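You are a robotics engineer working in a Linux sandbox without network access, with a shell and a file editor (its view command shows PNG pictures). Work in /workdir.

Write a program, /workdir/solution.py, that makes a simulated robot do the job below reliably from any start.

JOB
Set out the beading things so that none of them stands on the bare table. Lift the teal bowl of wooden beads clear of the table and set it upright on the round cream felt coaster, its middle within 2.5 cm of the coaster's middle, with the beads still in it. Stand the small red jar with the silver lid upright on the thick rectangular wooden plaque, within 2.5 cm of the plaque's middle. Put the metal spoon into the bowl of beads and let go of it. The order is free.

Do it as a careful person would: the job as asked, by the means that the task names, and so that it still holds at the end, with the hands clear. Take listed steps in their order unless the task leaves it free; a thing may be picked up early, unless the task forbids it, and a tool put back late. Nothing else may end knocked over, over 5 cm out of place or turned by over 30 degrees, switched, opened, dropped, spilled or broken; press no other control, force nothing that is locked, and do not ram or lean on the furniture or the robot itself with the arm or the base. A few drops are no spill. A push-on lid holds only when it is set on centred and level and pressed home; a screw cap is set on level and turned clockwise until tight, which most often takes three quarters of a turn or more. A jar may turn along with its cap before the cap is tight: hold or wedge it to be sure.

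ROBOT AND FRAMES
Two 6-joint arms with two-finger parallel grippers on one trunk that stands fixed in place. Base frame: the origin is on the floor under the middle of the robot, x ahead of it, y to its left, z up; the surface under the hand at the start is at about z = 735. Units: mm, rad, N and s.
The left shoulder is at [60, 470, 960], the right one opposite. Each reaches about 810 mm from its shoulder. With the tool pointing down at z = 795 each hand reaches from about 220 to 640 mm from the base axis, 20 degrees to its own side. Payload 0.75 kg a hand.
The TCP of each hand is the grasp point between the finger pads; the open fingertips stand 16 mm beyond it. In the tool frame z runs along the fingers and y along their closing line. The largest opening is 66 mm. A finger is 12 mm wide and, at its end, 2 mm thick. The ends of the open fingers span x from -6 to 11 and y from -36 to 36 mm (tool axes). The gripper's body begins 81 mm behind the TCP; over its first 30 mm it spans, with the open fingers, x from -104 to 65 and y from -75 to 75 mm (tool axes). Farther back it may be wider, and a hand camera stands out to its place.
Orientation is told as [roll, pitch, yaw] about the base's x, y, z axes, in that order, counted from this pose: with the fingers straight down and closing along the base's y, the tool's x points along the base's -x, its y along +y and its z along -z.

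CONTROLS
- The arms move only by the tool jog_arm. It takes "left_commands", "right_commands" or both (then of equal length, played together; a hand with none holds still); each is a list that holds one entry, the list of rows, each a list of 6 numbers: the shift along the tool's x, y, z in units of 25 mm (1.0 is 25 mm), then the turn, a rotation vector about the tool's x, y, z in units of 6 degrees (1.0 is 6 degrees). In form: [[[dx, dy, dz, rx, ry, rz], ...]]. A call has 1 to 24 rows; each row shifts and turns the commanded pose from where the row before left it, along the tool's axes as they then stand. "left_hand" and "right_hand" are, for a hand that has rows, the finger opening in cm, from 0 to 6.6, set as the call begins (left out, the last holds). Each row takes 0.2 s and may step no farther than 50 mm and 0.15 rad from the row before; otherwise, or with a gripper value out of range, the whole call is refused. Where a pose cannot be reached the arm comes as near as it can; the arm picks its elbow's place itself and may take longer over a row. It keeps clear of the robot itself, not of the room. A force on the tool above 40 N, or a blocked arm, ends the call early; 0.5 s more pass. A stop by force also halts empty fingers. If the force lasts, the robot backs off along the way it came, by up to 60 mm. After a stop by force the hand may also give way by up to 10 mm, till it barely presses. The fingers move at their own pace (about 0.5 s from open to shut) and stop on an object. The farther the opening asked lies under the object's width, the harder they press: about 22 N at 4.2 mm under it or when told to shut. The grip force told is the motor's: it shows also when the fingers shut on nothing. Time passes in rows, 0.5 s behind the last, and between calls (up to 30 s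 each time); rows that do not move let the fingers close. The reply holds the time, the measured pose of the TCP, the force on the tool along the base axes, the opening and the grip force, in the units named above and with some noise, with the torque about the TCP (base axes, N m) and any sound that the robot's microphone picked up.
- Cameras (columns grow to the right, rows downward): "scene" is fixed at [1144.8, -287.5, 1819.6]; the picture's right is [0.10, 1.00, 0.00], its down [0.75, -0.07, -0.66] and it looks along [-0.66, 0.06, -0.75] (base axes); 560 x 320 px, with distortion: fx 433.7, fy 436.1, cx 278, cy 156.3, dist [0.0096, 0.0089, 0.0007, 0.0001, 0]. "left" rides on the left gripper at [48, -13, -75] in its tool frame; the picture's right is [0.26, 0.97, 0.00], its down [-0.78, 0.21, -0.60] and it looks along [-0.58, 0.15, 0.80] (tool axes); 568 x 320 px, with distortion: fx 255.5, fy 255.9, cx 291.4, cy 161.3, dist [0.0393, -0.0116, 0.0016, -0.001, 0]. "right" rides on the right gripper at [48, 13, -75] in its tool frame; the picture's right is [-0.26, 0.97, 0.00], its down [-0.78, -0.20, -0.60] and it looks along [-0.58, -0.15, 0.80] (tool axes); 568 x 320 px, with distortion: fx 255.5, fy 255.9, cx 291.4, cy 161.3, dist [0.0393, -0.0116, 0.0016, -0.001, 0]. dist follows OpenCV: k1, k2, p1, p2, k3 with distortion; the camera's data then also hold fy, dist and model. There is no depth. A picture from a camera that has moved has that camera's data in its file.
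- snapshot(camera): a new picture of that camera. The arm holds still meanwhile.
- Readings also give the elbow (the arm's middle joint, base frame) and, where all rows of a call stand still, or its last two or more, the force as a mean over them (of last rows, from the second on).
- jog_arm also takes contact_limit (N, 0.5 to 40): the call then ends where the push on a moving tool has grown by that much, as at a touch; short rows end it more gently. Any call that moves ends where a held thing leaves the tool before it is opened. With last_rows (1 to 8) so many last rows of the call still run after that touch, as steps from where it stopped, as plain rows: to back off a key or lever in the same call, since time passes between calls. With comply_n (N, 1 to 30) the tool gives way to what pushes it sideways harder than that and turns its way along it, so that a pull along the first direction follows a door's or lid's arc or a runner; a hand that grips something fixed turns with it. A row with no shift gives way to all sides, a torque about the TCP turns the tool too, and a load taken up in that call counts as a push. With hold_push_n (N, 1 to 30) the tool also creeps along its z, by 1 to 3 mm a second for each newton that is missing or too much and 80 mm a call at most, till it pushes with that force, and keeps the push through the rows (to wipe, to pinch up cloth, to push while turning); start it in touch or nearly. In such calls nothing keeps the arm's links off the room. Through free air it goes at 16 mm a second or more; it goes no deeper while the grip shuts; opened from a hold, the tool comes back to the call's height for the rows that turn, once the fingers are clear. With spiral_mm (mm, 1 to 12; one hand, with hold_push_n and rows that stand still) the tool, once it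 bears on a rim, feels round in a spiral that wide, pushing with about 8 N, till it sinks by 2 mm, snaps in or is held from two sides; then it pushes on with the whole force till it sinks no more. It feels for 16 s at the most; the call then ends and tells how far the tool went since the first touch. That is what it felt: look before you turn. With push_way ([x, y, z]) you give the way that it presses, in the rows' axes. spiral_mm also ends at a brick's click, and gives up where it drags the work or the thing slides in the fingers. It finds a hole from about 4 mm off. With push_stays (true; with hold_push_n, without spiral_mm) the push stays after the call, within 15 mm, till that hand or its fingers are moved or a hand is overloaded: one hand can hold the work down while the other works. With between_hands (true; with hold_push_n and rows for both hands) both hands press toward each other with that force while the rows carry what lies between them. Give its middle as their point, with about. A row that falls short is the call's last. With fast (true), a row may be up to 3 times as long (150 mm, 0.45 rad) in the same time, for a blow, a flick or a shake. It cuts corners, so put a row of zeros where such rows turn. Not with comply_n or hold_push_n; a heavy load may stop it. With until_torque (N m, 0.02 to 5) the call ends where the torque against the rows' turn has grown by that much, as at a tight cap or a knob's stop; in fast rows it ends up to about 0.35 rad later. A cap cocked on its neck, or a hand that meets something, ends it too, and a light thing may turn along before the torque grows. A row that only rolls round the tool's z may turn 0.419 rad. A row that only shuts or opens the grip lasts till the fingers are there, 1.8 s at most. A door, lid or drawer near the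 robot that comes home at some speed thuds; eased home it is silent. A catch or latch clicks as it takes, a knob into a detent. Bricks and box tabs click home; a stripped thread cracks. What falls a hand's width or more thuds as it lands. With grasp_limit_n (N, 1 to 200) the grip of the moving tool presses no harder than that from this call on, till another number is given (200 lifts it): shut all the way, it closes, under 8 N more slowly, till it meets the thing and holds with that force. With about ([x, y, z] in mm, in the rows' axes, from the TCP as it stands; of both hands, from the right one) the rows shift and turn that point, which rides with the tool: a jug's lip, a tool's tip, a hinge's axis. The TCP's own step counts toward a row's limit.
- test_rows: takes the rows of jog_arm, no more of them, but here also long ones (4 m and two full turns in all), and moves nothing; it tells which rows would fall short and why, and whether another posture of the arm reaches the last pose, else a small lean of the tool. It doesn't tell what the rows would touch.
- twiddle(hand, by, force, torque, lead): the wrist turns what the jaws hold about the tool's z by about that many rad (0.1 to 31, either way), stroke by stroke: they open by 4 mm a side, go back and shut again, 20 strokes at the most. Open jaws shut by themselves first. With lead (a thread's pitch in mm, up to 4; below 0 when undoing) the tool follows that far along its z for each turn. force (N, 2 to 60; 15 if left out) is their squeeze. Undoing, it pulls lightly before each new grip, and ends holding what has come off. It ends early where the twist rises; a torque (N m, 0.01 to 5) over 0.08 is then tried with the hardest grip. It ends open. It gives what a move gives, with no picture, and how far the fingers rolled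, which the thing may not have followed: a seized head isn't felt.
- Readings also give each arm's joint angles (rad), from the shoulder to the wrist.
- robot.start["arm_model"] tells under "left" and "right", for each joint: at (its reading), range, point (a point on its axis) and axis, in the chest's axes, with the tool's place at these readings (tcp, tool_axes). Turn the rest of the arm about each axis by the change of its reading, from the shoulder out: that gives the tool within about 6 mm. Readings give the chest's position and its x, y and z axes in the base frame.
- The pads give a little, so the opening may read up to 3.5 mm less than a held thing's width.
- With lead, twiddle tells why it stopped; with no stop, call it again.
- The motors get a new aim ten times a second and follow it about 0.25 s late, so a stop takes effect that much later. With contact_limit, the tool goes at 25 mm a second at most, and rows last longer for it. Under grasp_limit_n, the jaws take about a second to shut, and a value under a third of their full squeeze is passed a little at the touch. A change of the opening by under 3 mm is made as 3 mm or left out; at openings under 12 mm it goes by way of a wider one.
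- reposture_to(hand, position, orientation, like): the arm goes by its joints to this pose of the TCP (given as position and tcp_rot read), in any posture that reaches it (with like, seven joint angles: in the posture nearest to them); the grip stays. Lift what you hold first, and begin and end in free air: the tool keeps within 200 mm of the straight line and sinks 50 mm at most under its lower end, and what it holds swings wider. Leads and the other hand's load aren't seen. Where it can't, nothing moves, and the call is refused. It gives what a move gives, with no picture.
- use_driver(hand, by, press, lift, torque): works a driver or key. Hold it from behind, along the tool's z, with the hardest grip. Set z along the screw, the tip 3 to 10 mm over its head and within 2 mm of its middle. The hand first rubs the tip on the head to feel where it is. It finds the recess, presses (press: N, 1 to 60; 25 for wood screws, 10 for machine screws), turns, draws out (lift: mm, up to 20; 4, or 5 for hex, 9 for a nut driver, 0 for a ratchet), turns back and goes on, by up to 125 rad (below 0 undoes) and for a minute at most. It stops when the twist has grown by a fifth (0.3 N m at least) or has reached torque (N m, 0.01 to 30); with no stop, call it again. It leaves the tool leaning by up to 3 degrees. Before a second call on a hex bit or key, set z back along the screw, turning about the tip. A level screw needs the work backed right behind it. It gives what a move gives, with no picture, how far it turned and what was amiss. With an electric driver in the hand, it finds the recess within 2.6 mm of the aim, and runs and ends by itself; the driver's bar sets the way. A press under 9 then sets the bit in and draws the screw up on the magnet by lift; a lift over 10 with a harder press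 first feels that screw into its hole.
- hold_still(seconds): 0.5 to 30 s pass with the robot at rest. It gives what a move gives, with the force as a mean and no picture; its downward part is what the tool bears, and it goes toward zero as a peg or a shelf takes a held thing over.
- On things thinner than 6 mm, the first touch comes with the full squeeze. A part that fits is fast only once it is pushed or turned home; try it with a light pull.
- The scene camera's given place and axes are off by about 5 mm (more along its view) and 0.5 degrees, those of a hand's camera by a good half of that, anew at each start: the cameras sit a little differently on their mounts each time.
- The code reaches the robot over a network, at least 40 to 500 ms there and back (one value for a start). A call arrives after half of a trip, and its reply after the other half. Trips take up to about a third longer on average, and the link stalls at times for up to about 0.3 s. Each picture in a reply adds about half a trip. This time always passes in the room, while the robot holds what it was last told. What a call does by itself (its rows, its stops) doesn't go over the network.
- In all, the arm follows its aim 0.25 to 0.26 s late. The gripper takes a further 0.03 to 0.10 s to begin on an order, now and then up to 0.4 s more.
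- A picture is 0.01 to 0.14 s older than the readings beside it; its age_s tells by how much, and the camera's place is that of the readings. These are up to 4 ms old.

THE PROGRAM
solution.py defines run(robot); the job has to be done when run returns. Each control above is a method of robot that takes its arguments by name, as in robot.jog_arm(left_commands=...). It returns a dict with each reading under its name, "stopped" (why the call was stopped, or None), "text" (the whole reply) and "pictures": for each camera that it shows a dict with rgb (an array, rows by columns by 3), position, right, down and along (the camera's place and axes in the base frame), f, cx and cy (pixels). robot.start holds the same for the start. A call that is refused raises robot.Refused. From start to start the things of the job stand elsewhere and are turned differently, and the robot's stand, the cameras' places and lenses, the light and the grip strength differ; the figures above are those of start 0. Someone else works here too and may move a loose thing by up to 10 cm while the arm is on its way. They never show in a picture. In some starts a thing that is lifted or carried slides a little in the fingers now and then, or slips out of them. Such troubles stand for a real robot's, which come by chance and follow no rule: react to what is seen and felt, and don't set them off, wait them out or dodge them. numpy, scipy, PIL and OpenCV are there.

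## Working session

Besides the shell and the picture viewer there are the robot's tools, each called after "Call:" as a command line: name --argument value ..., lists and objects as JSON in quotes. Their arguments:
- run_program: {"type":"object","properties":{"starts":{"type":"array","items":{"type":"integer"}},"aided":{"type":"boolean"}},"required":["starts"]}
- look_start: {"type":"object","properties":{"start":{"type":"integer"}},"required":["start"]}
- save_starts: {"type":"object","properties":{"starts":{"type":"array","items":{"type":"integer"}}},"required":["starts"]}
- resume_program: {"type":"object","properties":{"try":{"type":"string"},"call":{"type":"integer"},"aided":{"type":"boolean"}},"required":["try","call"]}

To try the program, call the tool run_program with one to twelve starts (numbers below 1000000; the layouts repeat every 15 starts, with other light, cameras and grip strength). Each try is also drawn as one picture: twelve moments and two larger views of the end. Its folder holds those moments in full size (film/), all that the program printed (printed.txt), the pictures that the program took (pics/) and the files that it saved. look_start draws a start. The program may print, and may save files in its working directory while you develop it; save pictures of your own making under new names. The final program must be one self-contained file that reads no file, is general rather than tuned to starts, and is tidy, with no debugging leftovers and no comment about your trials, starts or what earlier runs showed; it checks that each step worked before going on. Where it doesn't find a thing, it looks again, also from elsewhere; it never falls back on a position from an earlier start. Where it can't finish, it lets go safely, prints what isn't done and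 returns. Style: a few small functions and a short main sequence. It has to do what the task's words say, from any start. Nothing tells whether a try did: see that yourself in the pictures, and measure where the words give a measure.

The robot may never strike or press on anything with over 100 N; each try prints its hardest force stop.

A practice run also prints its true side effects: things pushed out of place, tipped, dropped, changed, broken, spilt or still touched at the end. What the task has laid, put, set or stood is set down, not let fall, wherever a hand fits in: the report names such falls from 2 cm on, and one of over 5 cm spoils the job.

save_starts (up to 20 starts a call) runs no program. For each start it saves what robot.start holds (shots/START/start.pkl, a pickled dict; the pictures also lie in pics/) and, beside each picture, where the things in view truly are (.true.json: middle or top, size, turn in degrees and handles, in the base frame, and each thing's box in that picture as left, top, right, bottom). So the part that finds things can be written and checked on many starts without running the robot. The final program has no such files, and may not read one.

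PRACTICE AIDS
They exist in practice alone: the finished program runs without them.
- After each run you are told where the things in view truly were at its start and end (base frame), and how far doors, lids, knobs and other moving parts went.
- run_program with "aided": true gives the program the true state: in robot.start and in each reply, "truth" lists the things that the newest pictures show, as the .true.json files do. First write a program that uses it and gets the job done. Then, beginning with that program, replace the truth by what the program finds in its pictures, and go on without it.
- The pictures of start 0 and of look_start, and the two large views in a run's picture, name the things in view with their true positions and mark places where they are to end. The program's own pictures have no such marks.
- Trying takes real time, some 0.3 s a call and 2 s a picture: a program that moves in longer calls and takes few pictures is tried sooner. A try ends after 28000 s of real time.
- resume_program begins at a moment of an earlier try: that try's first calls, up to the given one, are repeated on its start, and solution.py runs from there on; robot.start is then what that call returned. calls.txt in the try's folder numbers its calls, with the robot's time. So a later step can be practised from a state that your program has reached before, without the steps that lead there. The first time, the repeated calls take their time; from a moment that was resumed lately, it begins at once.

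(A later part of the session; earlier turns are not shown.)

```bash
cd /workdir && sed -n 1,480p solution.py
```

```text
"""Set out the beading things: jar on the plaque, bowl on the coaster, spoon in the bowl.

Each round parks the hands, looks at the table and makes one move, till all three things are seen in place.
Units are mm and rad, in the base frame.
A hand pose is (x, y, z, roll, pitch, yaw): straight down, then pitched, rolled and yawed.
A thing's place is (x, y, z, yaw) of the middle of its foot.
"""
from collections import namedtuple
from contextlib import suppress
from copy import copy

import cv2
import numpy as np
from scipy.spatial.transform import Rotation

TABLE = 735.0
SHOULDER = {"left": np.array([60.0, 470.0, 960.0]), "right": np.array([60.0, -470.0, 960.0])}
rad = np.radians


def wrap(angle):
    return (angle + np.pi) % (2 * np.pi) - np.pi


def apart(a, b):
    """Level distance between two places or poses."""
    return float(np.hypot(a[0] - b[0], a[1] - b[1]))


# ---------------------------------------------------------------- seeing

def grid(centre, half_x, half_y, step):
    x, y = np.meshgrid(np.arange(-half_x, half_x + 1, step), np.arange(-half_y, half_y + 1, step))
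    return np.c_[x.ravel(), y.ravel()] + centre[:2]


def ring(radius, z, count=24, start=0.0, end=360.0):
    angles = rad(start + (end - start) * (np.arange(count) + 0.5) / count)
    return np.c_[radius * np.cos(angles), radius * np.sin(angles), np.full(count, z)]


def disc(radius, z):
    return np.vstack([ring(radius, z, 12), ring(0.6 * radius, z, 8), ring(0.2 * radius, z, 3)])


def line(a, b, count=8):
    return np.linspace(a, b, count)


def frame(x, y, z):
    corners = [(x, y, z), (-x, y, z), (-x, -y, z), (x, -y, z), (x, y, z)]
    return [line(a, b, 10)[1:-1] for a, b in zip(corners, corners[1:])]


def mirrored(points):
    return [points, points * [1, -1, 1]]


def lying(points):
    """Points of the jar as they lie when it has fallen, with its foot toward x."""
    return points[:, ::-1] * [-1, 1, 1] + [33, 0, 25]


WORKTOP = grid(np.array([480.0, 0.0]), 260, 560, 4)  # where things are searched for
# A thing's look in its own axes. period: the turn that brings it back to itself (0: round, x toward the camera);
# mark: a cue that has to show near its middle, and the height of that; outlines with their weight;
# patches: (cue, points, weight); the scores that count as seen: least anywhere, faint where it is expected.
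Look = namedtuple("Look", "period mark outlines weight patches least faint")
STEM = line((18, 0, 8), (-66, 0, 6), 16)
ROUND_SPOON = np.vstack([*mirrored(STEM + [0, 13, 0]), ring(1, 1, 10, -130, 130) * [34, 23, 8] + [46, 0, 0],
                         line((-78, 0, 5), (-90, 0, 5), 5)])
ROUND_PLAQUE = np.vstack(frame(76, 58, 8))
ON_WALL = line((2, 0, 63), (24, 0, 54), 10)  # the spoon's handle over the bowl's wall, from the rim inward
BESIDE = np.vstack(mirrored(ON_WALL + [0, 12, 0]))
JAR_RIMS = [ring(radius, z, 10, -70, 70) for radius, z in ((26, 66), (26, 55), (24.5, 0))]
LOOKS = {
    "bowl": Look(0, ("wood", 22), [ring(69, 56, 40, 80, 280), ring(67, 56, 24, -80, 80)], 0.8,
                 [("wood", disc(24, 22), 0.3), ("wood", ring(58, 50), -0.3), ("teal", ring(62, 53), 0.3),
                  ("teal", ring(78, 56, 16, 90, 270), -0.2)], 0.7, 0.55),
    "coaster": Look(0, ("pink", 12), [ring(50, 12, 40)], 0.8,
                    [("pink", disc(22, 12), 0.5), ("pink", ring(44, 12), -0.5), ("thin", ring(42, 12), -0.3),
                     ("plain", ring(44, 12), 0.1)], 0.65, 0.55),
    "jar": Look(0, ("red", 45), [ring(26, 66, 32), ring(26, 55, 8, -70, 70), ring(24.5, 0, 8, -70, 70),
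                                 *mirrored(line((0, 25, 4), (0, 25, 30), 4))], 0.9,
                [("red", np.vstack([ring(24, z, 7, -65, 65) for z in (8, 25, 42, 49)]), 0.4),
                 ("red", disc(18, 66), -0.15), ("red", ring(38, 0, 9, -70, 70), -0.3),
                 ("plain", ring(38, 0, 9, -70, 70), 0.1)], 0.6, 0.5),
    "fallen jar": Look(2 * np.pi, ("red", 35),
                       [*map(lying, JAR_RIMS), *mirrored(lying(line((0, 25, 4), (0, 25, 62), 12)))], 0.9,
                       [("red", lying(np.vstack([ring(24, z, 7, -65, 65) for z in (5, 12, 25, 42, 49)])), 0.5),
                        ("red", lying(ring(26, 62, 7, -65, 65)), -0.3), ("red", ring(50, 20), -0.5)], 0.6, 0.5),
    "plaque": Look(np.pi, ("tan", 16), frame(59, 41.5, 16), 0.8,
                   [("tan", np.vstack([disc(20, 16), *frame(50, 33, 16)]), 0.4),
                    ("wood", ROUND_PLAQUE, -0.3), ("plain", ROUND_PLAQUE, 0.2)], 0.9, 0.85),
    "spoon": Look(2 * np.pi, ("thin", 8), [ring(1, 1, 20, -150, 150) * [24, 14, 10] + [46, 0, 0],
                                           *mirrored(line((18, 2.2, 8), (-66, 4.2, 6), 16))], 0.6,
                  [("thin", STEM, 0.4), ("metal", disc(1, 1) * [20, 11, 7] + [46, 0, 0], 0.4),
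                   ("thin", ROUND_SPOON, -0.8), ("plain", ROUND_SPOON, 0.3)], 1.0, 0.88),
    "handle": Look(2 * np.pi, None, [line((0, 0, 64), (40, 0, 48), 16)], 1.0,
                   [("thin", ON_WALL, 0.3), ("thin", BESIDE, -0.3), ("wood", BESIDE, -0.3)], 0.37, 0.37),
    "caddy": Look(0, None, [ring(156, 157, 48, 70, 290)], 0.8,
                  [("dark", ring(155, 157, 48, 70, 290), 0.4), ("dark", ring(170, 157, 40, 70, 290), -0.4),
                   ("thin", ring(144, 157, 40, 70, 290), 0.2), ("thin", ring(173, 157, 40, 70, 290), -0.2),
                   ("dark", np.vstack([disc(100, 130), disc(110, 30)]), 0.2),
                   ("dark", ring(190, 10, 12, -70, 70), -0.2)], 0.6, 0.25),
}


def ramp(values, low, high):
    return np.clip((values - low) / (high - low), 0, 1)


def blur(image, sigma):
    return cv2.GaussianBlur(image, (0, 0), sigma)


def square(size):
    return np.ones((int(size) | 1,) * 2, np.uint8)


def sample(image, pixels):
    return cv2.remap(image, pixels, None, cv2.INTER_LINEAR)


class View:
    """One picture, turned into maps of colour cues (relative to the table's colour) and of edge directions."""

    def __init__(self, picture, fingertips=None):
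        self.camera, self.fingertips = picture, fingertips
        self.pixel = (picture["position"][2] - TABLE) / picture["f"] * 1.25
        logs = np.log(blur(picture["rgb"].astype(np.float32), 0.7) + 8)
        light = logs.mean(2)
        r, g, b = np.moveaxis(logs - np.median(logs[light > np.percentile(light, 75)], 0), 2, 0)
        red, blue, light = r - g, b - g, (r + g + b) / 3
        self.hidden = hidden = self.big_dark_things((light < -1.35) & (red < 0.35))
        shade = cv2.morphologyEx(light, cv2.MORPH_BLACKHAT, square(36 / self.pixel))
        fine = square(max(5, 14 / self.pixel))
        thin = cv2.morphologyEx(light, cv2.MORPH_CLOSE, fine) - cv2.morphologyEx(light, cv2.MORPH_OPEN, fine)
        cues = {
            "wood": ramp(-blue, 0.1, 0.24) * ramp(red, 0.0, 0.1) * ramp(red, 0.5, 0.38),
            "tan": ramp(red - blue, 0.05, 0.4) * ramp(-blue, 0.02, 0.1) * ramp(light, -1.1, -0.8),
            "teal": ramp(-red, 0.0, 0.12),
            "red": ramp(red, 0.06, 0.3) * ramp(blue, -0.28, -0.16) * ramp(light, -0.1, -0.4),
            "pink": ramp(red, 0.1, 0.22) * ramp(abs(blue), 0.25, 0.15) * ramp(light, -0.9, -0.6),
            "plain": ramp(abs(red), 0.25, 0.15) * ramp(abs(blue), 0.3, 0.2) * ramp(light, -1.1, -0.8),
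            "metal": ramp(shade, 0.15, 0.6) * ramp(np.hypot(red, blue), 0.45, 0.3),
            "thin": ramp(thin, 0.06, 0.35),
        }
        self.cues = {name: blur((cue * ~hidden).astype(np.float32), 0.6) for name, cue in cues.items()}
        self.cues["dark"] = blur(ramp(-light, 0.4, 1.0), 0.6)
        dx, dy = (cv2.Sobel(logs, -1, *order, scale=1 / 8) for order in ((1, 0), (0, 1)))
        xx, yy, xy = ((a * b).mean(2) for a, b in ((dx, dx), (dy, dy), (dx, dy)))
        gain = (~hidden | (fingertips is None)) / (xx + yy + 0.025 ** 2)
        self.edges = blur(np.dstack([yy - xx, -2 * xy]) * gain[..., None], 1.0)

    @staticmethod
    def big_dark_things(dark):
        """The robot's own parts and the caddy, which hide what lies behind them."""
        solid = cv2.morphologyEx(dark.astype(np.uint8), cv2.MORPH_OPEN, square(5))
        _, labels, stats, _ = cv2.connectedComponentsWithStats(solid)
        big = (stats[:, cv2.CC_STAT_AREA] > 2000)[labels] & (solid > 0)
        return cv2.dilate(big.astype(np.uint8), square(7)) > 0

    def blanked(self, solids):
        """The view without what the solids cover, each given by its corners."""
        keep = np.ones(self.hidden.shape, np.float32)
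        for corners in solids:
            cv2.fillConvexPoly(keep, cv2.convexHull(self.project(corners).astype(np.int32)), 0)
        view = copy(self)
        view.edges, view.cues = self.edges * keep[..., None], {name: cue * keep for name, cue in self.cues.items()}
        return view

    def project(self, points):
        camera = self.camera
        x, y, z = np.moveaxis((points - camera["position"]) @ np.array(
            [camera["right"], camera["down"], camera["along"]]).T, -1, 0)
        x, y = (np.clip(v / np.maximum(z, 1), -1.6, 1.6) for v in (x, y))
        k1, k2, p1, p2, k3 = camera.get("dist", (0,) * 5)
        r = x * x + y * y
        gain = 1 + r * (k1 + r * (k2 + r * k3))
        u = camera["cx"] + camera["f"] * (x * gain + 2 * p1 * x * y + p2 * (r + 2 * x * x))
        v = camera["cy"] + camera.get("fy", camera["f"]) * (y * gain + p1 * (r + 2 * y * y) + 2 * p2 * x * y)
        return np.stack([u, v], -1).astype(np.float32)

    def pixels(self, look, points, fits):
        """Where the points show for each fit (x, y, z, yaw, and the hand's unknown lean about x and y)."""
        toward = self.camera["position"][:2] - fits[:, :2]
        yaw = fits[:, 3:4] if look.period else np.arctan2(toward[:, 1:], toward[:, :1])
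        x, y, z = points.T
        world = fits[:, None, :3] + np.stack([x * np.cos(yaw) - y * np.sin(yaw), x * np.sin(yaw) + y * np.cos(yaw),
                                              z + 0 * yaw], -1)
        if self.fingertips is not None:
            world += np.cross((fits[:, [4, 5, 5]] * [1, 1, 0])[:, None], world - self.fingertips)
        return self.project(world)

    def match(self, look, fits):
        """How well the picture shows the look at each fit."""
        along = []
        for outline in look.outlines:
            pixels = self.pixels(look, outline, fits)
            du, dv = np.moveaxis(np.gradient(pixels, axis=1), -1, 0)
            way = np.stack([du * du - dv * dv, 2 * du * dv], -1) / (du * du + dv * dv + 1e-6)[..., None]
            along.append((sample(self.edges, pixels) * way).sum(-1))
        score = look.weight * np.hstack(along).mean(1)
        for cue, points, weight in look.patches:
            score += weight * sample(self.cues[cue], self.pixels(look, points, fits)).mean(1)
        return score

    def find(self, look, spots, z, yaws=None):
        """The best place of the look at or near the spots (x, y), and its score."""
        if look.mark:
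            cue, height = look.mark
            marks = cv2.dilate(self.cues[cue], square(24 / self.pixel))
            parts = np.array_split(np.c_[spots, np.full(len(spots), z + height)], len(spots) // 9000 + 1)
            spots = spots[np.hstack([sample(marks, self.project(part[None]))[0] for part in parts]) > 0.2]
        fits = np.c_[spots, np.full(len(spots), z), np.zeros((len(spots), 3))]
        if yaws is None:
            yaws = np.arange(0, look.period, rad(9)) if look.period else [0.0]
        fits = np.vstack([fits + [0, 0, 0, yaw, 0, 0] for yaw in yaws])
        if not len(fits):
            return None, 0.0
        scores = np.concatenate([self.match(look, part) for part in np.array_split(fits, len(fits) // 4000 + 1)])
        found = []
        for _ in range(4):
            best = fits[scores.argmax()]
            found.append(self.refine(look, best))
            scores[(np.hypot(*(fits - best)[:, :2].T) < 12) & (abs(wrap(fits[:, 3] - best[3])) < 1)] = -9
        return max(found, key=lambda result: result[1])

    def near(self, name, place, reach):
        """The thing's best place within reach of an expected one, and its score."""
        look = LOOKS[name]
        yaws = place[3] + rad(np.arange(-20, 21, 5)) if look.period else None
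        found, score = self.find(look, grid(place, reach, reach, 3), place[2], yaws)
        if found is None:
            return None, 0.0
        if name == "jar" and self.find(LOOKS["fallen jar"], grid(found, 24, 24, 4), place[2])[1] > score:
            return None, 0.0
        return np.r_[found[:2], place[2], found[3] if look.period else place[3]], score

    def handle_on(self, bowl):
        """Where the spoon's handle most likely crosses the rim of the bowl at that place, and its score."""
        rim = ring(68, 0, 240)
        fits = np.vstack([np.c_[bowl[:3] + rim, np.arctan2(-rim[:, 1], -rim[:, 0]) + skew, np.zeros((len(rim), 2))]
                          for skew in rad(np.arange(-24, 25, 6))])
        scores = self.match(LOOKS["handle"], fits)
        return fits[scores.argmax(), :4], scores.max()

    def table_edge(self):
        """The x from which on the table's bare top shows."""
        xs = np.arange(150, 451, 5)
        across = np.array([line((x, -400, TABLE), (x, 400, TABLE), 40) for x in xs])
        return xs[np.cumsum(0.55 - sample(self.cues["plain"], self.project(across)).mean(1)).argmax()]

    def refine(self, look, fit):
        """Shrinking random search round a fit. A hand camera's height and lean are only roughly known."""
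        doubt = np.array([4.0, 0.05, 0.05]) * (self.fingertips is not None)
        spread = np.array([4, 4, doubt[0], 0.07, *doubt[1:] * 0.6])
        random, prior = np.random.default_rng(0), fit[[2, 4, 5]]
        for _ in range(14):
            fits = fit + spread * random.normal(size=(200, 6))
            scores = self.match(look, fits) - 0.012 * (((fits[:, [2, 4, 5]] - prior) / (doubt + 1e-9)) ** 2).sum(1)
            elite = fits[np.argsort(-scores)[:12]]
            fit, spread = elite.mean(0), 0.5 * spread + 0.6 * elite.std(0)
        return fit[:4], float(scores.max())


# ---------------------------------------------------------------- planning

# Upright cylinders (radius, height) that enclose each thing. "handle" is the spoon's end on the bowl's rim.
BULK = {
    "jar": [(27, 66)], "bowl": [(70, 56)], "coaster": [(50, 12)], "plaque": [(72, 16)], "spoon": [(70, 14)],
    "fallen jar": [(42, 52)], "handle": [(28, 82)], "caddy": [(160, 162), (145, 225), (50, 385)],
}
# Balls (x, y, z, radius) that enclose the hand, in tool axes.
FINGER = [(0, -3, -5, 10), (0, 7, -35, 17), (0, 17, -65, 22)]  # y counts outward from its pad
BODY = ([(x, y, -101, 22) for x in (-15, 15) for y in (-55, 0, 55)]
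        + [(48, 0, -90, 27), (-50, 0, -105, 32), (-80, 0, -110, 32), (0, 0, -150, 42), (0, 0, -200, 48)])


def tool_axes(poses):
    angles = np.asarray(poses, float)[..., [5, 3, 4]]
    turn = Rotation.from_euler("ZXY", angles.reshape(-1, 3)).as_matrix()
    return turn.reshape(angles.shape[:-1] + (3, 3)) * [-1, 1, -1]


def shifted(poses, shift):
    return poses + np.concatenate([shift, np.zeros_like(shift)], -1)


def raised(poses, height):
    return shifted(poses, np.array([0.0, 0.0, height]))


def backed(poses, distance):
    """The poses drawn back along the fingers."""
    return shifted(poses, -distance * tool_axes(poses)[..., 2])


def viewpoint(poses, place, height):
    """The poses raised, and turned about the wrist so that the hand's camera has the thing at the place in view."""
    wrist = backed(raised(poses, height), HAND)
    x, y, z = np.moveaxis(place[:3] + [0, 0, 20] - wrist[..., :3], -1, 0)
    cos, sin = np.cos(poses[..., 5]), np.sin(poses[..., 5])
    wrist[..., 3] = np.arctan2(y * cos - x * sin, -z)
    wrist[..., 4] = rad(7) - np.arctan2(x * cos + y * sin, np.hypot(y * cos - x * sin, z))
    return backed(wrist, (wrist - raised(poses, height))[..., 2:3] / tool_axes(wrist)[..., 2:, 2])


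# A hand pose in a thing's own axes, a handicap against choosing it, the fingers' opening and the range of widths held.
Grip = namedtuple("Grip", "pose handicap opening held")
# How each thing is handled. rest: its (x, y, z, tip) on its base; balls: its bulk in its own axes;
# hover: how high it is brought in over its goal, which leaves room for a slide in the fingers.
Handling = namedtuple("Handling", "base grips rest balls hover")
HANDLING = {
    "jar": Handling(
        "plaque",
        [Grip(backed(np.array([0, 0, 55, 0, pitch, 0]), -15), 8 * (pitch + 0.2) ** 2, 66, (42, 56))
         for pitch in rad(np.arange(-45, 1, 7.5))],
        (0, 0, 16, 0), [(0, 0, 22, 30), (0, 0, 45, 30)], 48),
    "fallen jar": Handling(
        "plaque",
        [Grip(np.array([-4, 0, 25, 0, pitch, yaw]), 0, 66, (42, 56))
         for pitch in rad(np.arange(-60, 46, 7.5)) for yaw in (0, np.pi)],
        (-25, 0, 49, rad(90)), [(-11, 0, 25, 30), (11, 0, 25, 30)], 48),
    "bowl": Handling(
        "coaster",
        [Grip(np.array([0, -s * 64, 43, s * rad(16), pitch, 0]), 12 * pitch ** 2, 50, (1.5, 9))
         for s in (-1, 1) for pitch in rad([-24, -12, 0, 12, 24])],
        (0, 0, 12, 0), [(42 * np.cos(a), 42 * np.sin(a), 32, 32) for a in rad(np.arange(0, 360, 45))], 52),
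    "spoon": Handling(
        "bowl",  # the lower finger of a rolled hand is set nearer, to get under the stem
        [Grip(backed(np.array([x, 8 * roll * np.cos(yaw), 0, roll, pitch, yaw]), 16),
              25 * roll ** 2 + 4 * pitch ** 2 + abs(x + 18) / 25 + yaw / 6, 32, (0.8, 14))
         for x in (-28, -18, -8, 2) for roll in rad(np.arange(-40, 41, 8))
         for pitch in rad(np.arange(-54, 55, 9)) for yaw in (0, np.pi)],
        (-25, 0, 38, rad(22)), [(x, 0, 10, 14) for x in (-58, -20, 20, 56)], 38),
}
YAWS = rad(np.arange(0, 360, 15))
INFEASIBLE = 1000.0  # the cost from which on a pose is out of reach or meets something
TIGHT = 2000.0  # up to this cost, a pose only uses up the safety margins: it is a last resort
AWKWARD = 18.0  # the cost from which on the spoon may be drawn nearer first
UPPER_ARM, FOREARM, HAND = 306.0, 300.0, 200.0  # lengths from the shoulder to the elbow, the wrist and the TCP
# Shut fingertips set into the spoon's head, to draw it nearer.
DRAGS = [Grip(backed(np.r_[off + [46, 0, 7], 0, pitch, yaw], 9), 4 * pitch ** 2 + 6 * off.any(), 0, None)
         for off in np.vstack([np.zeros(3), ring(1, 0, 10) * [14, 7, 0]])
         for pitch in rad([-54, -45, -36, -27, 27, 36, 45, 54]) for yaw in rad(np.arange(0, 360, 7.5))]
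RANDOM = np.random.default_rng(0)
CARRY = 54.0  # how high a load is lifted
NEAR, FAR = 58.0, 110.0  # how far the hand is raised to look
# A move. spot: a place on the table at which the thing is laid down on its way, or None for its base.
Plan = namedtuple("Plan", "cost name side grip pick_yaw put_yaw spot")


def leeway(plan):
    """The cost up to which a plan still goes ahead once a close look has corrected it."""
    return max(plan.cost, INFEASIBLE) + 0.5 * INFEASIBLE


def free_spots(name, places, edge):
    """Places on the table that are well away from its near edge and from the other things."""
    spots = np.array([(x, y, TABLE, 0) for x, y in grid(np.array([edge + 195.0, 0.0]), 100, 350, 50)])
    return spots[clearance(spots[:, None, :3], 85, without(places, name)) > 0]


def holding(place, yaws, grips, rest=(0, 0, 0, 0)):
    """Hand poses [yaw, grip] that hold a thing at a place, or at its rest on a base at that place."""
    grips = np.array(grips, float).reshape(-1, 6)
    turn = Rotation.from_euler("z", np.reshape(yaws, (-1, 1))).as_matrix()
    tip = Rotation.from_euler("y", rest[3]).as_matrix()
    points = place[:3] + np.einsum("nij,gj->ngi", turn, grips[:, :3] @ tip.T + rest[:3])
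    axes = (turn @ tip)[:, None] @ tool_axes(grips) * [-1, 1, -1]
    angles = Rotation.from_matrix(axes.reshape(-1, 3, 3)).as_euler("ZXY")[:, [1, 2, 0]]
    return np.concatenate([points, angles.reshape(points.shape)], -1)


def posture(side, poses, axes):
    """Elbow, wrist and the slack to each of the arm's limits (below zero: beyond it)."""
    fingers = axes[..., 2]
    wrist = poses[..., :3] - HAND * fingers
    arm = wrist - SHOULDER[side]
    out, rise = np.hypot(arm[..., 0], arm[..., 1]), arm[..., 2]
    span = np.hypot(out, rise)
    cosine = (UPPER_ARM ** 2 + span ** 2 - FOREARM ** 2) / (2 * UPPER_ARM * span)
    slope = np.arctan2(rise, out) + np.arccos(np.clip(cosine, -1, 1))
    elbow = SHOULDER[side] + UPPER_ARM * np.stack(
        [np.cos(slope) * arm[..., 0] / out, np.cos(slope) * arm[..., 1] / out, np.sin(slope)], -1)
    forearm = (wrist - elbow) / np.linalg.norm(wrist - elbow, axis=-1, keepdims=True)
    hinge = np.cross(forearm, fingers)
    level = (hinge[..., 1] * arm[..., 0] - hinge[..., 0] * arm[..., 1]) / out
    bend = np.arctan2(level, (forearm * fingers).sum(-1))
    spin = np.arctan2((hinge * axes[..., 0]).sum(-1), (hinge * axes[..., 1]).sum(-1))
    reach = np.where(rise < 46, 302 + np.sqrt(np.maximum(FOREARM ** 2 - (rise - 46) ** 2, 0)),  # shoulder at its stop
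                     np.sqrt(np.maximum(604 ** 2 - rise ** 2, 0)))
    slack = [np.maximum(reach - out - 13, 0) / 9, (reach - out - 13) / 14, (out - 150) / 25, (bend - 0.25) / 0.12,
             (2.1 - bend) / 0.1, np.minimum((2.9 - abs(spin)) / 0.12, 4.5 - abs(spin))]
    return elbow, wrist, slack


def clearance(centres, radii, places, floor=False):
    """Least gap between balls [..., ball] and the things, the robot's platform and maybe the table."""
    x, y, z = np.moveaxis(centres, -1, 0)
    gaps = [np.hypot(np.maximum(x - 160, 0), np.maximum(z - 833, 0))]
    if floor:
        gaps.append(z - TABLE)
    for name, place in places.items():
        off = np.hypot(x - place[0], y - place[1])
        gaps += [np.hypot(np.maximum(off - r, 0), np.maximum(z - place[2] - h, 0)) for r, h in BULK[name]]
    return (np.min(gaps, axis=0) - radii).min(-1)


def strain(side, poses, places, touched=(), load=(), opening=66):
    """Cost of each pose: it grows near the arm's limits and near things that are not to be touched."""
    axes = tool_axes(poses)
    elbow, wrist, slack = posture(side, poses, axes)
    others = {name: place for name, place in places.items() if name not in touched}
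    fingers = [(x, way * (y + opening / 2), z, radius) for x, y, z, radius in FINGER for way in (-1, 1)]
    for balls, things, floor in ((fingers + list(load), others, False), (BODY, places, True)):
        balls = np.array(balls, float)
        centres = poses[..., None, :3] + np.einsum("...ij,bj->...bi", axes, balls[:, :3])
        slack.append((clearance(centres, balls[:, 3], things, floor) - 4) / 14)
    slack.append((clearance(np.linspace(elbow, wrist, 5, axis=-2), 45, places) - 4) / 20)
    least = np.min(slack, axis=0)
    return 5 * np.exp(-np.maximum(slack, 0)).sum(0) + (least < 0) * INFEASIBLE * (1 - least)


def load_balls(plan):
    """The held thing's bulk in tool axes."""
    pose = plan.grip.pose
    return [(*(tool_axes(pose).T @ (ball[:3] - pose[:3])), ball[3]) for ball in HANDLING[plan.name].balls]


def without(places, *names):
    return {name: place for name, place in places.items() if name not in names}


def pick_costs(side, name, grips, places):
    """The yaws at which the thing can be taken, and the cost [yaw, grip] of that."""
    yaws = places[name][3:] if LOOKS[name].period else YAWS
    poses = holding(places[name], yaws, [grip.pose for grip in grips])
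    looking = np.array([viewpoint(poses, places[name], height) for height in (NEAR, FAR)])
    taking, touched = np.array([poses, raised(poses, NEAR)]), (name, "coaster", "plaque")
    costs = np.maximum(strain(side, looking, places, touched),
                       strain(side, taking, places, touched, opening=grips[0].opening)).max(0)
    return yaws, costs + [grip.handicap for grip in grips]


def put_costs(side, name, grips, places, spot=None):
    """The cost [yaw, grip] of setting the thing on its base, or at a spot on the table."""
    base = HANDLING[name].base
    place, rest = (places[base], HANDLING[name].rest) if spot is None else (spot, (0, 0, 0, 0))
    poses = holding(place, YAWS, grips, rest)
    stages = np.array([poses, raised(poses, NEAR), viewpoint(poses, place, NEAR)])
    costs = strain(side, stages, without(places, name, "handle"), touched=(base,) * (spot is None)).max(0)
    if base == "bowl" and spot is None:  # fingers that lean far would meet its rim
        costs += 2 * INFEASIBLE * (np.hypot(1.4 * poses[..., 3], poses[..., 4]) > rad(43))
    return costs


def choose(name, places, spots=(None,), whim=0.0):
    """The cheapest way to bring the thing to its base, or to one of the spots. A whim varies the choice."""
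    grips = HANDLING[name].grips
    poses, plans = np.array([grip.pose for grip in grips]), []
    for side in SHOULDER:
        yaws, picks = pick_costs(side, name, grips, places)
        picks += whim * RANDOM.random(picks.shape)
        fit = np.argsort(picks.min(0))[:120 // len(spots) + 8]
        for spot in spots:
            puts = put_costs(side, name, poses[fit], places, spot)
            costs = picks.min(0)[fit] + puts.min(0)
            best = costs.argmin()
            further = 0 if spot is None else apart(spot, places.get(HANDLING[name].base, spot)) / 100
            plans.append(Plan(costs[best] + further, name, side, grips[fit[best]], yaws[picks[:, fit[best]].argmin()],
                              YAWS[puts[:, best].argmin()], spot))
    return min(plans, key=lambda plan: plan.cost)


def drawn(poses):
    """The poses at the end of a drag: drawn back level, and more upright."""
    way = tool_axes(poses)[..., 2] * [1, 1, 0]
```

```bash
cd /workdir && sed -n 481,945p solution.py
```

```text
    return shifted(poses, -90 * way / np.linalg.norm(way, axis=-1, keepdims=True)) * [1, 1, 1, 1, 0.6, 1]


def choose_drag(places, whim):
    """The cheapest way to draw the spoon nearer."""
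    spoon, poses, plans = places["spoon"], [grip.pose for grip in DRAGS], []
    for side in SHOULDER:
        ends = strain(side, drawn(holding(spoon, spoon[3], poses)), without(places, "spoon"), opening=0)
        costs = np.maximum(pick_costs(side, "spoon", DRAGS, places)[1], ends)[0] + whim * RANDOM.random(len(DRAGS))
        plans.append(Plan(costs.min(), "spoon", side, DRAGS[costs.argmin()], None, None, spoon))
    return min(plans, key=lambda plan: plan.cost)


def way_out(plan, pose, places):
    """The level shift after which the held thing can rise without catching under a neighbour's rim."""
    shifts = np.vstack([ring(distance, 0, 16) for distance in (0, 15, 30, 45, 60)])
    costs = strain(plan.side, shifted(raised(pose, 10), shifts), without(places, plan.name, "handle"),
                   touched=("coaster", "plaque", "spoon"), load=load_balls(plan), opening=plan.grip.held[1])
    return shifts[0 if costs[0] < INFEASIBLE else (costs + np.linalg.norm(shifts, axis=1) / 10).argmin()]


def polar(side, pose, order="XYZ"):
    """A pose as seen from the shoulder: bearing, distance, height and three angles."""
    x, y = pose[:2] - SHOULDER[side][:2]
    bearing = np.arctan2(y, x)
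    turn = Rotation.from_euler("ZXY", [pose[5] - bearing, pose[3], pose[4]])
    return np.r_[bearing, np.hypot(x, y), pose[2], turn.as_euler(order)]


def between(side, start, goal, count, detour=(0, 0, 0), keep_level=False):
    """Poses from start to goal that swing round the shoulder, with a detour in bearing, distance and height."""
    order, share = "ZXY" if keep_level else "XYZ", np.linspace(0, 1, count + 1)[:, None]
    path = (1 - share) * polar(side, start, order) + share * polar(side, goal, order)
    bearing, distance, z = (path[:, :3] + np.minimum(1, 4 * np.minimum(share, 1 - share)) * detour).T
    yaw, roll, pitch = Rotation.from_euler(order, path[:, 3:]).as_euler("ZXY").T
    x, y = SHOULDER[side][:2]
    return np.c_[x + distance * np.cos(bearing), y + distance * np.sin(bearing), z, roll, pitch, yaw + bearing]


def route(side, start, goal, places, load=None):
    """The easiest free path. A load, given by its plan, is kept low and over the table, so that it cannot fall far."""
    detours = np.array([(swing, out, up) for swing in (0, -0.25, 0.25) for out in (0, -50, 50, -100, 100, -160)
                        for up in (0, 20, 45, 90, 140)])
    keep_level = load is not None and load.name != "spoon"
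    paths = np.array([between(side, start, goal, 16, detour, keep_level) for detour in detours])
    if load:
        costs = strain(side, paths[:, 1:-1], without(places, load.name, "handle"), load=load_balls(load))
        costs += np.maximum(min(start[0], goal[0]) - paths[:, 1:-1, 0], 0) / 5
    else:
        costs = strain(side, paths[:, 1:-1], places)
    fuss = abs(detours - [0, 0, 0 if load else 20]) @ [6, 0.015, 0.15 if load else 0.01]
    return paths[(costs.max(1) + costs.mean(1) + fuss).argmin()]


# ---------------------------------------------------------------- acting

ROUNDS = 24
PAIRS = ["plaque", "jar", "bowl", "coaster"]  # the things that end up standing on each other
PARTNER = {"plaque": "jar", "jar": "plaque", "fallen jar": "plaque", "bowl": "coaster", "coaster": "bowl"}


class Trouble(Exception):
    """A step did not go as planned: look again and start it anew."""


class Arm:
    """One arm with its gripper and camera, and its latest readings."""

    def __init__(self, robot, side):
        self.robot, self.side, self.reading = robot, side, robot.start
        out = np.sign(SHOULDER[side][1])
        self.home = np.r_[330, out * 446, 1070, 0, rad(-25), out * rad(-20)]
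        self.lookout = np.r_[330, out * 170, 1070, 0, rad(5), out * rad(-20)]

    @property
    def pose(self):
        yaw, roll, pitch = Rotation.from_euler("xyz", self.reading[self.side + "_tcp_rot"]).as_euler("ZXY")
        return np.r_[self.reading[self.side + "_position"], roll, pitch, yaw]

    @property
    def width(self):
        return self.reading[self.side + "_grip_width"]

    def holds(self, grip):
        return grip.held[0] < self.width < grip.held[1] and self.reading[self.side + "_grip_force"] > 8

    def jog(self, rows, **options):
        try:
            self.reading = self.robot.jog_arm(**{self.side + "_commands": [rows.tolist()]}, **options)
        except self.robot.Refused as refusal:
            raise Trouble(refusal)
        if self.reading["stopped"]:
            raise Trouble(self.reading["stopped"])

    def grip(self, opening):
        """Sets the fingers. A stop by force halts them, so that is tried again."""
        for _ in range(3):
            with suppress(Trouble):
                return self.jog(np.zeros((4, 6)), **{self.side + "_hand": opening / 10})
        raise Trouble("the fingers do not move")

    def follow(self, path, pace=20, **options):
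        """Runs through the poses, at up to pace mm a row."""
        poses = [self.pose]
        for goal in path:
            change = abs(polar(self.side, goal) - polar(self.side, poses[-1]))
            count = max(np.linalg.norm((goal - poses[-1])[:3]) / pace, (change[0] + change[3:].sum()) / 0.13)
            poses.extend(between(self.side, poses[-1], goal, int(count) + 1)[1:])
        axes = tool_axes(poses)
        inward = axes[:-1].transpose(0, 2, 1)
        rows = np.hstack([np.einsum("nij,nj->ni", inward, np.diff(poses, axis=0)[:, :3]) / 25,
                          Rotation.from_matrix(inward @ axes[1:]).as_rotvec() / rad(6)])
        for part in np.array_split(rows, (len(rows) + 23) // 24):
            self.jog(part, **options)

    def move(self, goal, within):
        """Goes to a near pose, and makes up for what the joints' friction swallows."""
        for _ in range(4):
            if np.linalg.norm((goal - self.pose)[:3]) < within:
                return
            self.follow([goal], 12)
        if np.linalg.norm((goal - self.pose)[:3]) > within + 8:
            raise Trouble("the hand did not arrive")

    def travel(self, goal, places, load=None, within=10):
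        if np.linalg.norm((goal - self.pose)[:3]) > within:
            self.follow(route(self.side, self.pose, goal, places, load)[1:], 20 if load else 35)
            self.move(goal, within)

    def step(self, over, rise):
        """A short step up or down that also steers the hand over a pose."""
        error = np.r_[(over - self.pose)[:2], 0, wrap(over - self.pose)[3:]]
        self.follow([raised(self.pose + 0.4 * error, rise)])

    def lower(self, goal, beyond):
        """Steps down over the goal till something bears the hand, or it is that far beyond the goal."""
        heights, forces = [self.pose[2]], []
        while heights[-1] > goal[2] - beyond and len(heights) < 60:
            self.step(goal, -3)
            heights.append(self.pose[2])
            if heights[0] - heights[-1] > 4 or len(heights) > 9:  # the joints' slack is taken up
                forces.append(self.reading[self.side + "_wrist_force"][2])
                steps, push = (3, 7) if heights[-1] < goal[2] + 8 else (8, 14)
                stalled = len(forces) > steps and heights[-1 - steps] - heights[-1] < 0.8 * steps
                if stalled or forces[-1] > np.median(forces) + push:
                    self.step(self.pose, 4)  # eases the push, so that the fingers can move freely
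                    break

    def withdraw(self):
        """Rises straight up till the fingers are above the things."""
        start = self.pose
        for _ in range(24):
            if self.pose[2] < TABLE + 110:
                self.step(start, 7)

    def view(self):
        picture = self.robot.snapshot(camera=self.side)["pictures"][self.side]
        return View(picture, backed(self.pose, -16)[:3])

    def open_fingers(self):
        """The corners of two solids that enclose the open fingers."""
        corners = np.array([(-10, 30, 21), (15, 30, 21), *((x, y, -45) for x in (-25, 28) for y in (30, 75))])
        return [self.pose[:3] + finger @ tool_axes(self.pose).T for finger in mirrored(corners)]


class Room:
    """Where the things are, as far as the cameras have shown."""

    def __init__(self, robot):
        self.robot, self.arms = robot, {side: Arm(robot, side) for side in SHOULDER}
        self.places, self.scene = {}, View(robot.start["pictures"]["scene"])
        self.offset, self.offsets = np.zeros(4), []  # from the scene camera's reckoning to a hand's; all seen so far
        self.refuted = {name: [] for name in LOOKS}  # places at which a close look did not show the thing
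        self.spoon_plan = None  # the plan by which the spoon was last carried to the bowl
        self.setbacks = self.peeks = 0

    def paired(self, name, within):
        """True if the jar or the bowl stands on its base, or if the base bears it, within that distance."""
        partner = self.places.get(PARTNER.get(name))
        return name in self.places and partner is not None and apart(self.places[name], partner) < within

    def undone(self):
        """The things that have not been seen in their places."""
        spoon_in = "handle" in self.places
        done = {"fallen jar" if "fallen jar" in self.places else "jar": self.paired("jar", 17),
                "bowl": self.paired("bowl", 19 if spoon_in else 15), "spoon": spoon_in}
        return [name for name in done if not done[name]]

    def covers_base(self, name):
        return self.paired(name, BULK[name][0][0] + 45)

    def missing(self, names):
        return [name for name in names if not {name, "fallen " + name} & set(self.places)]

    def search(self, view, name):
        """The best place of a thing in a view, on the table or on its base, and its score."""
        spots = grid(self.places[name], 128, 128, 4) if name in self.places else WORKTOP
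        if view.fingertips is not None:
            spots = spots[np.hypot(*(spots - view.fingertips[:2]).T) < 430]
        others = without(self.places, name, "handle")
        for other, place in without(others, PARTNER.get(name)).items():
            spots = spots[np.hypot(*(spots - place[:2]).T) > BULK[other][0][0] - 5]
        if name == "spoon":
            view = view.blanked(np.vstack([ring(0.85 * radius, 0), ring(radius + 5, height)]) + place[:3]
                                for other, place in others.items() for radius, height in BULK[other][:2])
        place, score = view.find(LOOKS[name], spots, self.places[name][2] if name in self.places else TABLE)
        if place is not None and name in HANDLING and name in PARTNER:
            base = PARTNER[name]
            place[2] = TABLE + BULK[base][0][1] * (base in self.places and apart(place, self.places[base]) < 55)
            place, score = view.near(name, place, 24)
        return place, score

    def note(self, view, names):
        """Finds the things in a view. A known one counts as moved only where it shows clearly better elsewhere."""
        moved = False
        for name in names:
            look, known = LOOKS[name], self.places.get(name)
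            place, score = self.search(view, name)
            doubted = place is None or any(apart(place, spot) < 30 for spot in self.refuted[name])
            if known is None and score > look.least * (1.1 if doubted else max(0.8, 1 - 0.04 * self.setbacks)):
                self.places[name] = place
            elif known is not None and score > look.least and name == "bowl" and apart(place, known) < 40:
                self.places[name] = place  # the same camera has shown the coaster, so this tells best how well it sits
            elif known is not None and score > max(look.least, view.match(look, np.r_[known, 0, 0][None])[0] + 0.15):
                turned = name == "spoon" and abs(wrap(place - known)[3]) > 0.2
                if turned or apart(place, known) > (40 if self.paired(name, 17) else 10):
                    self.forget(name)
                    self.places[name], moved = place, True
            if name == "jar" and self.missing([name]) and self.setbacks:
                self.note(view, ["fallen jar"])
        return moved

    def forget(self, name):
        self.places = without(self.places, name, "handle" if name == "bowl" else name)

    def glance(self, *names):
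        """Takes a scene picture. True if one of the things has moved."""
        picture = self.robot.snapshot(camera="scene")["pictures"]["scene"]
        self.scene = View({**picture, "position": picture["position"] + self.offset[:3]})
        return self.note(self.scene, names)

    def sight(self, arm, name, place, reach):
        """The thing's place as the hand's camera shows it, within reach of where it is expected."""
        found, score = arm.view().near(name, place, reach)
        if score < LOOKS[name].faint:
            self.forget(name)
            self.refuted[name].append(place)
            raise Trouble(f"the {name} is not where it should be")
        return found

    def align(self, offset):
        """Takes another offset of the scene camera's reckoning, and shifts all places along."""
        step = (offset - self.offset) * [1, 1, 0, 0]
        self.places = {name: place + step for name, place in self.places.items()}
        self.offset = self.offset + step

    def park(self):
        for arm in self.arms.values():
            arm.withdraw()
            arm.travel(arm.home, self.places, within=25)
            if arm.width < 60:
                arm.grip(66)

    def look_around(self, names):
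        """Looks with the hands' cameras for what the scene camera does not show clearly."""
        left, right = self.arms.values()
        for arm, pose in ((left, left.home), (left, left.lookout), (right, right.lookout), (right, right.home)):
            if self.missing(names) and (pose is arm.lookout or names == ["caddy"]):
                arm.travel(pose + [0, 0, 0, 0, 0, 0.4 * np.sin(2 * self.setbacks)], self.places, within=25)
                scenes = [self.scene]
                self.glance(*self.missing(names))
                sought = self.missing(names)
                self.note(arm.view(), sought)
                for name in set(sought) & set(self.places):  # even a faint trace in a scene picture is more exact
                    traces = [scene.near(name, self.places[name], 48) for scene in (*scenes, self.scene)]
                    place, score = max(traces, key=lambda trace: trace[1])
                    if score > LOOKS[name].faint:
                        self.places[name] = place
                self.park()

    def peek(self):
        """Looks for the spoon's handle on the bowl's rim, from over where it was let go."""
        arm, (bowl, pose) = self.arms[self.spoon_plan.side], goal_of(self.spoon_plan, self.places)
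        pose[5] += 0.5 * np.sin(2 * self.peeks)  # each look is from another side
        self.peeks += 1
        arm.travel(viewpoint(pose, bowl, FAR), self.places)
        view = arm.view()
        seen, score = view.near("bowl", bowl, 36)
        if score > LOOKS["bowl"].faint:
            handle, score = view.blanked(arm.open_fingers()).handle_on(seen)
            if score > LOOKS["handle"].least:
                self.places["handle"] = handle + bowl - seen
        self.park()

    def survey(self):
        """With the hands out of the way, looks for all things."""
        if self.offsets:
            self.align(np.mean(self.offsets, axis=0))
        self.park()
        self.forget("fallen jar")
        self.glance(*self.missing(["caddy"]))
        self.look_around(["caddy"])
        self.note(self.scene, PAIRS)
        self.look_around(PAIRS)
        if "handle" not in self.places:
            self.note(self.scene, ["spoon"])
        if self.spoon_plan and self.missing(["bowl", "spoon", "handle"]) == ["spoon", "handle"]:
            self.peek()
        if "handle" not in self.places:
            self.look_around(["spoon"])


def best_plan(room, name):
    """The way to the thing's base; or to a free spot, if the move is easier in two grips."""
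    places = room.places
    plan, spots = choose(name, places, whim=room.setbacks), free_spots(name, places, room.scene.table_edge())
    if plan.cost > 12 and len(spots):
        first = choose(name, places, spots, whim=room.setbacks)
        second = choose(name, {**places, name: np.r_[first.spot[:3], first.put_yaw]})
        if first.cost + second.cost + 3 < plan.cost:
            plan = first
    if name == "spoon" and plan.cost > AWKWARD:
        plan = min(plan, choose_drag(places, room.setbacks), key=lambda plan: plan.cost)
    return plan


def prepare(room):
    """Plans the next move, and makes it exact by a close look at the base with the hand that is to do it."""
    plans = [best_plan(room, name) for name in room.undone() if not room.missing([name, HANDLING[name].base])]
    plan = min(plans, key=lambda plan: max(plan.cost, INFEASIBLE), default=None)  # the first that fits, else the best
    if plan is None or plan.cost > (TIGHT if room.setbacks else INFEASIBLE):
        raise Trouble("what is left is out of sight or out of reach")
    if plan.spot is None and not room.covers_base(plan.name):
        arm, (place, pose) = room.arms[plan.side], goal_of(plan, room.places)
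        arm.travel(viewpoint(pose, place, NEAR), room.places)
        room.align(room.offset + room.sight(arm, HANDLING[plan.name].base, place, 42) - place)
        room.offsets.append(room.offset)
        hover = raised(goal_of(plan, room.places)[1], HANDLING[plan.name].hover)
        if strain(plan.side, hover, {}) > (leeway(plan) if room.setbacks else INFEASIBLE):
            raise Trouble("the base is farther off than it seemed")
    return plan


def goal_of(plan, places):
    """The place on which the thing is to be set, and the hand's pose that does so."""
    handling = HANDLING[plan.name]
    place, rest = (places[handling.base], handling.rest) if plan.spot is None else (plan.spot, (0, 0, 0, 0))
    return place, holding(place, plan.put_yaw, plan.grip.pose, rest)[0, 0]


def take(room, arm, plan):
    """Closes in on the thing under the hand's camera and grips it. Returns the hand's pose."""
    name, place = plan.name, room.places[plan.name]

    def pose():
        return holding(place, place[3] if LOOKS[name].period else plan.pick_yaw, plan.grip.pose)[0, 0]

    arm.travel(viewpoint(pose(), place, FAR), room.places)
    place = room.sight(arm, name, place, 48)
    room.offsets.append(room.offset + np.clip(place - room.places[name], -20, 20))
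    arm.move(viewpoint(pose(), place, NEAR), within=6)
    place = room.sight(arm, name, place, 18)
    if room.covers_base(name):
        room.align(room.offset + place - room.places[name])
    if strain(arm.side, pose(), room.places, (name, "coaster", "plaque"), opening=plan.grip.opening) > leeway(plan):
        raise Trouble(f"the {name} is not where this grip fits")
    arm.grip(plan.grip.opening)
    arm.move(raised(pose(), NEAR), within=6)
    if name == "spoon":
        tilt = abs(np.sin(plan.grip.pose[3]))
        arm.lower(raised(pose(), (plan.grip.opening / 2 + 5) * tilt), 18)  # till the lower finger meets the table
        if plan.grip.held:
            arm.grip(plan.grip.opening - 18)
            arm.step(arm.pose, -1 - 12 * tilt)  # closing has lifted the lower finger
    else:
        arm.lower(pose(), -1.5)
        if arm.pose[2] > pose()[2] + 20:
            raise Trouble(f"the fingers have landed on the {name}")
    arm.grip(0)
    return pose()


def deliver(room, arm, plan, shift):
    """Draws the gripped thing clear by the shift, lifts it, carries it over its goal and sets it down."""
    name = plan.name

    def check_grip():
        if not arm.holds(plan.grip):
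            raise Trouble(f"the {name} is not in the fingers")

    check_grip()
    lifted = shifted(raised(arm.pose, CARRY), shift)
    if shift.any():
        arm.move(raised(lifted, 8 - CARRY), within=8)
    arm.move(lifted, within=6)
    for _ in range(3):
        check_grip()
        pose = goal_of(plan, room.places)[1]
        arm.travel(raised(pose, HANDLING[name].hover), room.places, plan, within=5)
        if not room.glance(HANDLING[name].base):
            break
    check_grip()
    arm.lower(pose, 3 if name == "spoon" and plan.spot is None else 12)


def put_back(room, arm, plan, pose):
    """After a mishap, sets what the hand still holds down where it was taken, or else where it is."""
    with suppress(Trouble):
        if apart(arm.pose, pose) > 30:
            arm.travel(raised(pose, CARRY), room.places, plan)
    with suppress(Trouble):
        arm.lower(np.r_[arm.pose[:2], pose[2], arm.pose[3:]], 12)


def transfer(room, plan):
    """Moves a thing as planned, lets go of it and looks where it came to rest."""
    name, arm = plan.name, room.arms[plan.side]
    pose = take(room, arm, plan)
    shift = way_out(plan, pose, room.places)
    try:
        deliver(room, arm, plan, shift)
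    except Trouble:
        if arm.width > 0.8 and arm.pose[2] > pose[2] + 20:
            put_back(room, arm, plan, shifted(pose, shift))
        raise
    finally:
        room.forget(name)
        if name == "spoon" and plan.spot is None and apart(arm.pose, room.places["bowl"]) < 130:
            room.spoon_plan = plan
        if arm.width > 0.8:
            arm.grip(plan.grip.opening)
    arm.withdraw()
    if name != "spoon":
        place = np.r_[goal_of(plan, room.places)[0][:3], plan.put_yaw]
        if plan.spot is None:
            name, place[2] = name.removeprefix("fallen "), TABLE + BULK[PARTNER[name]][0][1]
        arm.move(viewpoint(arm.pose, place, 15), within=15)
        room.places[name] = room.sight(arm, name, place, 36)


def drag(room, plan):
    """Draws the spoon over the table toward the robot, bearing lightly on its head."""
    arm = room.arms[plan.side]
    take(room, arm, plan)
    room.forget("spoon")
    arm.follow([drawn(arm.pose)], 6, hold_push_n=3, push_way=(-tool_axes(arm.pose)[2]).tolist())


def run(robot):
    room = Room(robot)
    room.note(room.scene, ["caddy", *PAIRS])
    for _ in range(ROUNDS):
        try:
            room.survey()
            if not room.undone():
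                return
            plan = prepare(room)
            (transfer if plan.grip.held else drag)(room, plan)
        except Trouble as trouble:
            print("Trying again:", trouble)
            room.setbacks += 1
    with suppress(Trouble):
        room.survey()
    if room.undone():
        print("Not done:", ", ".join(room.undone()))
```

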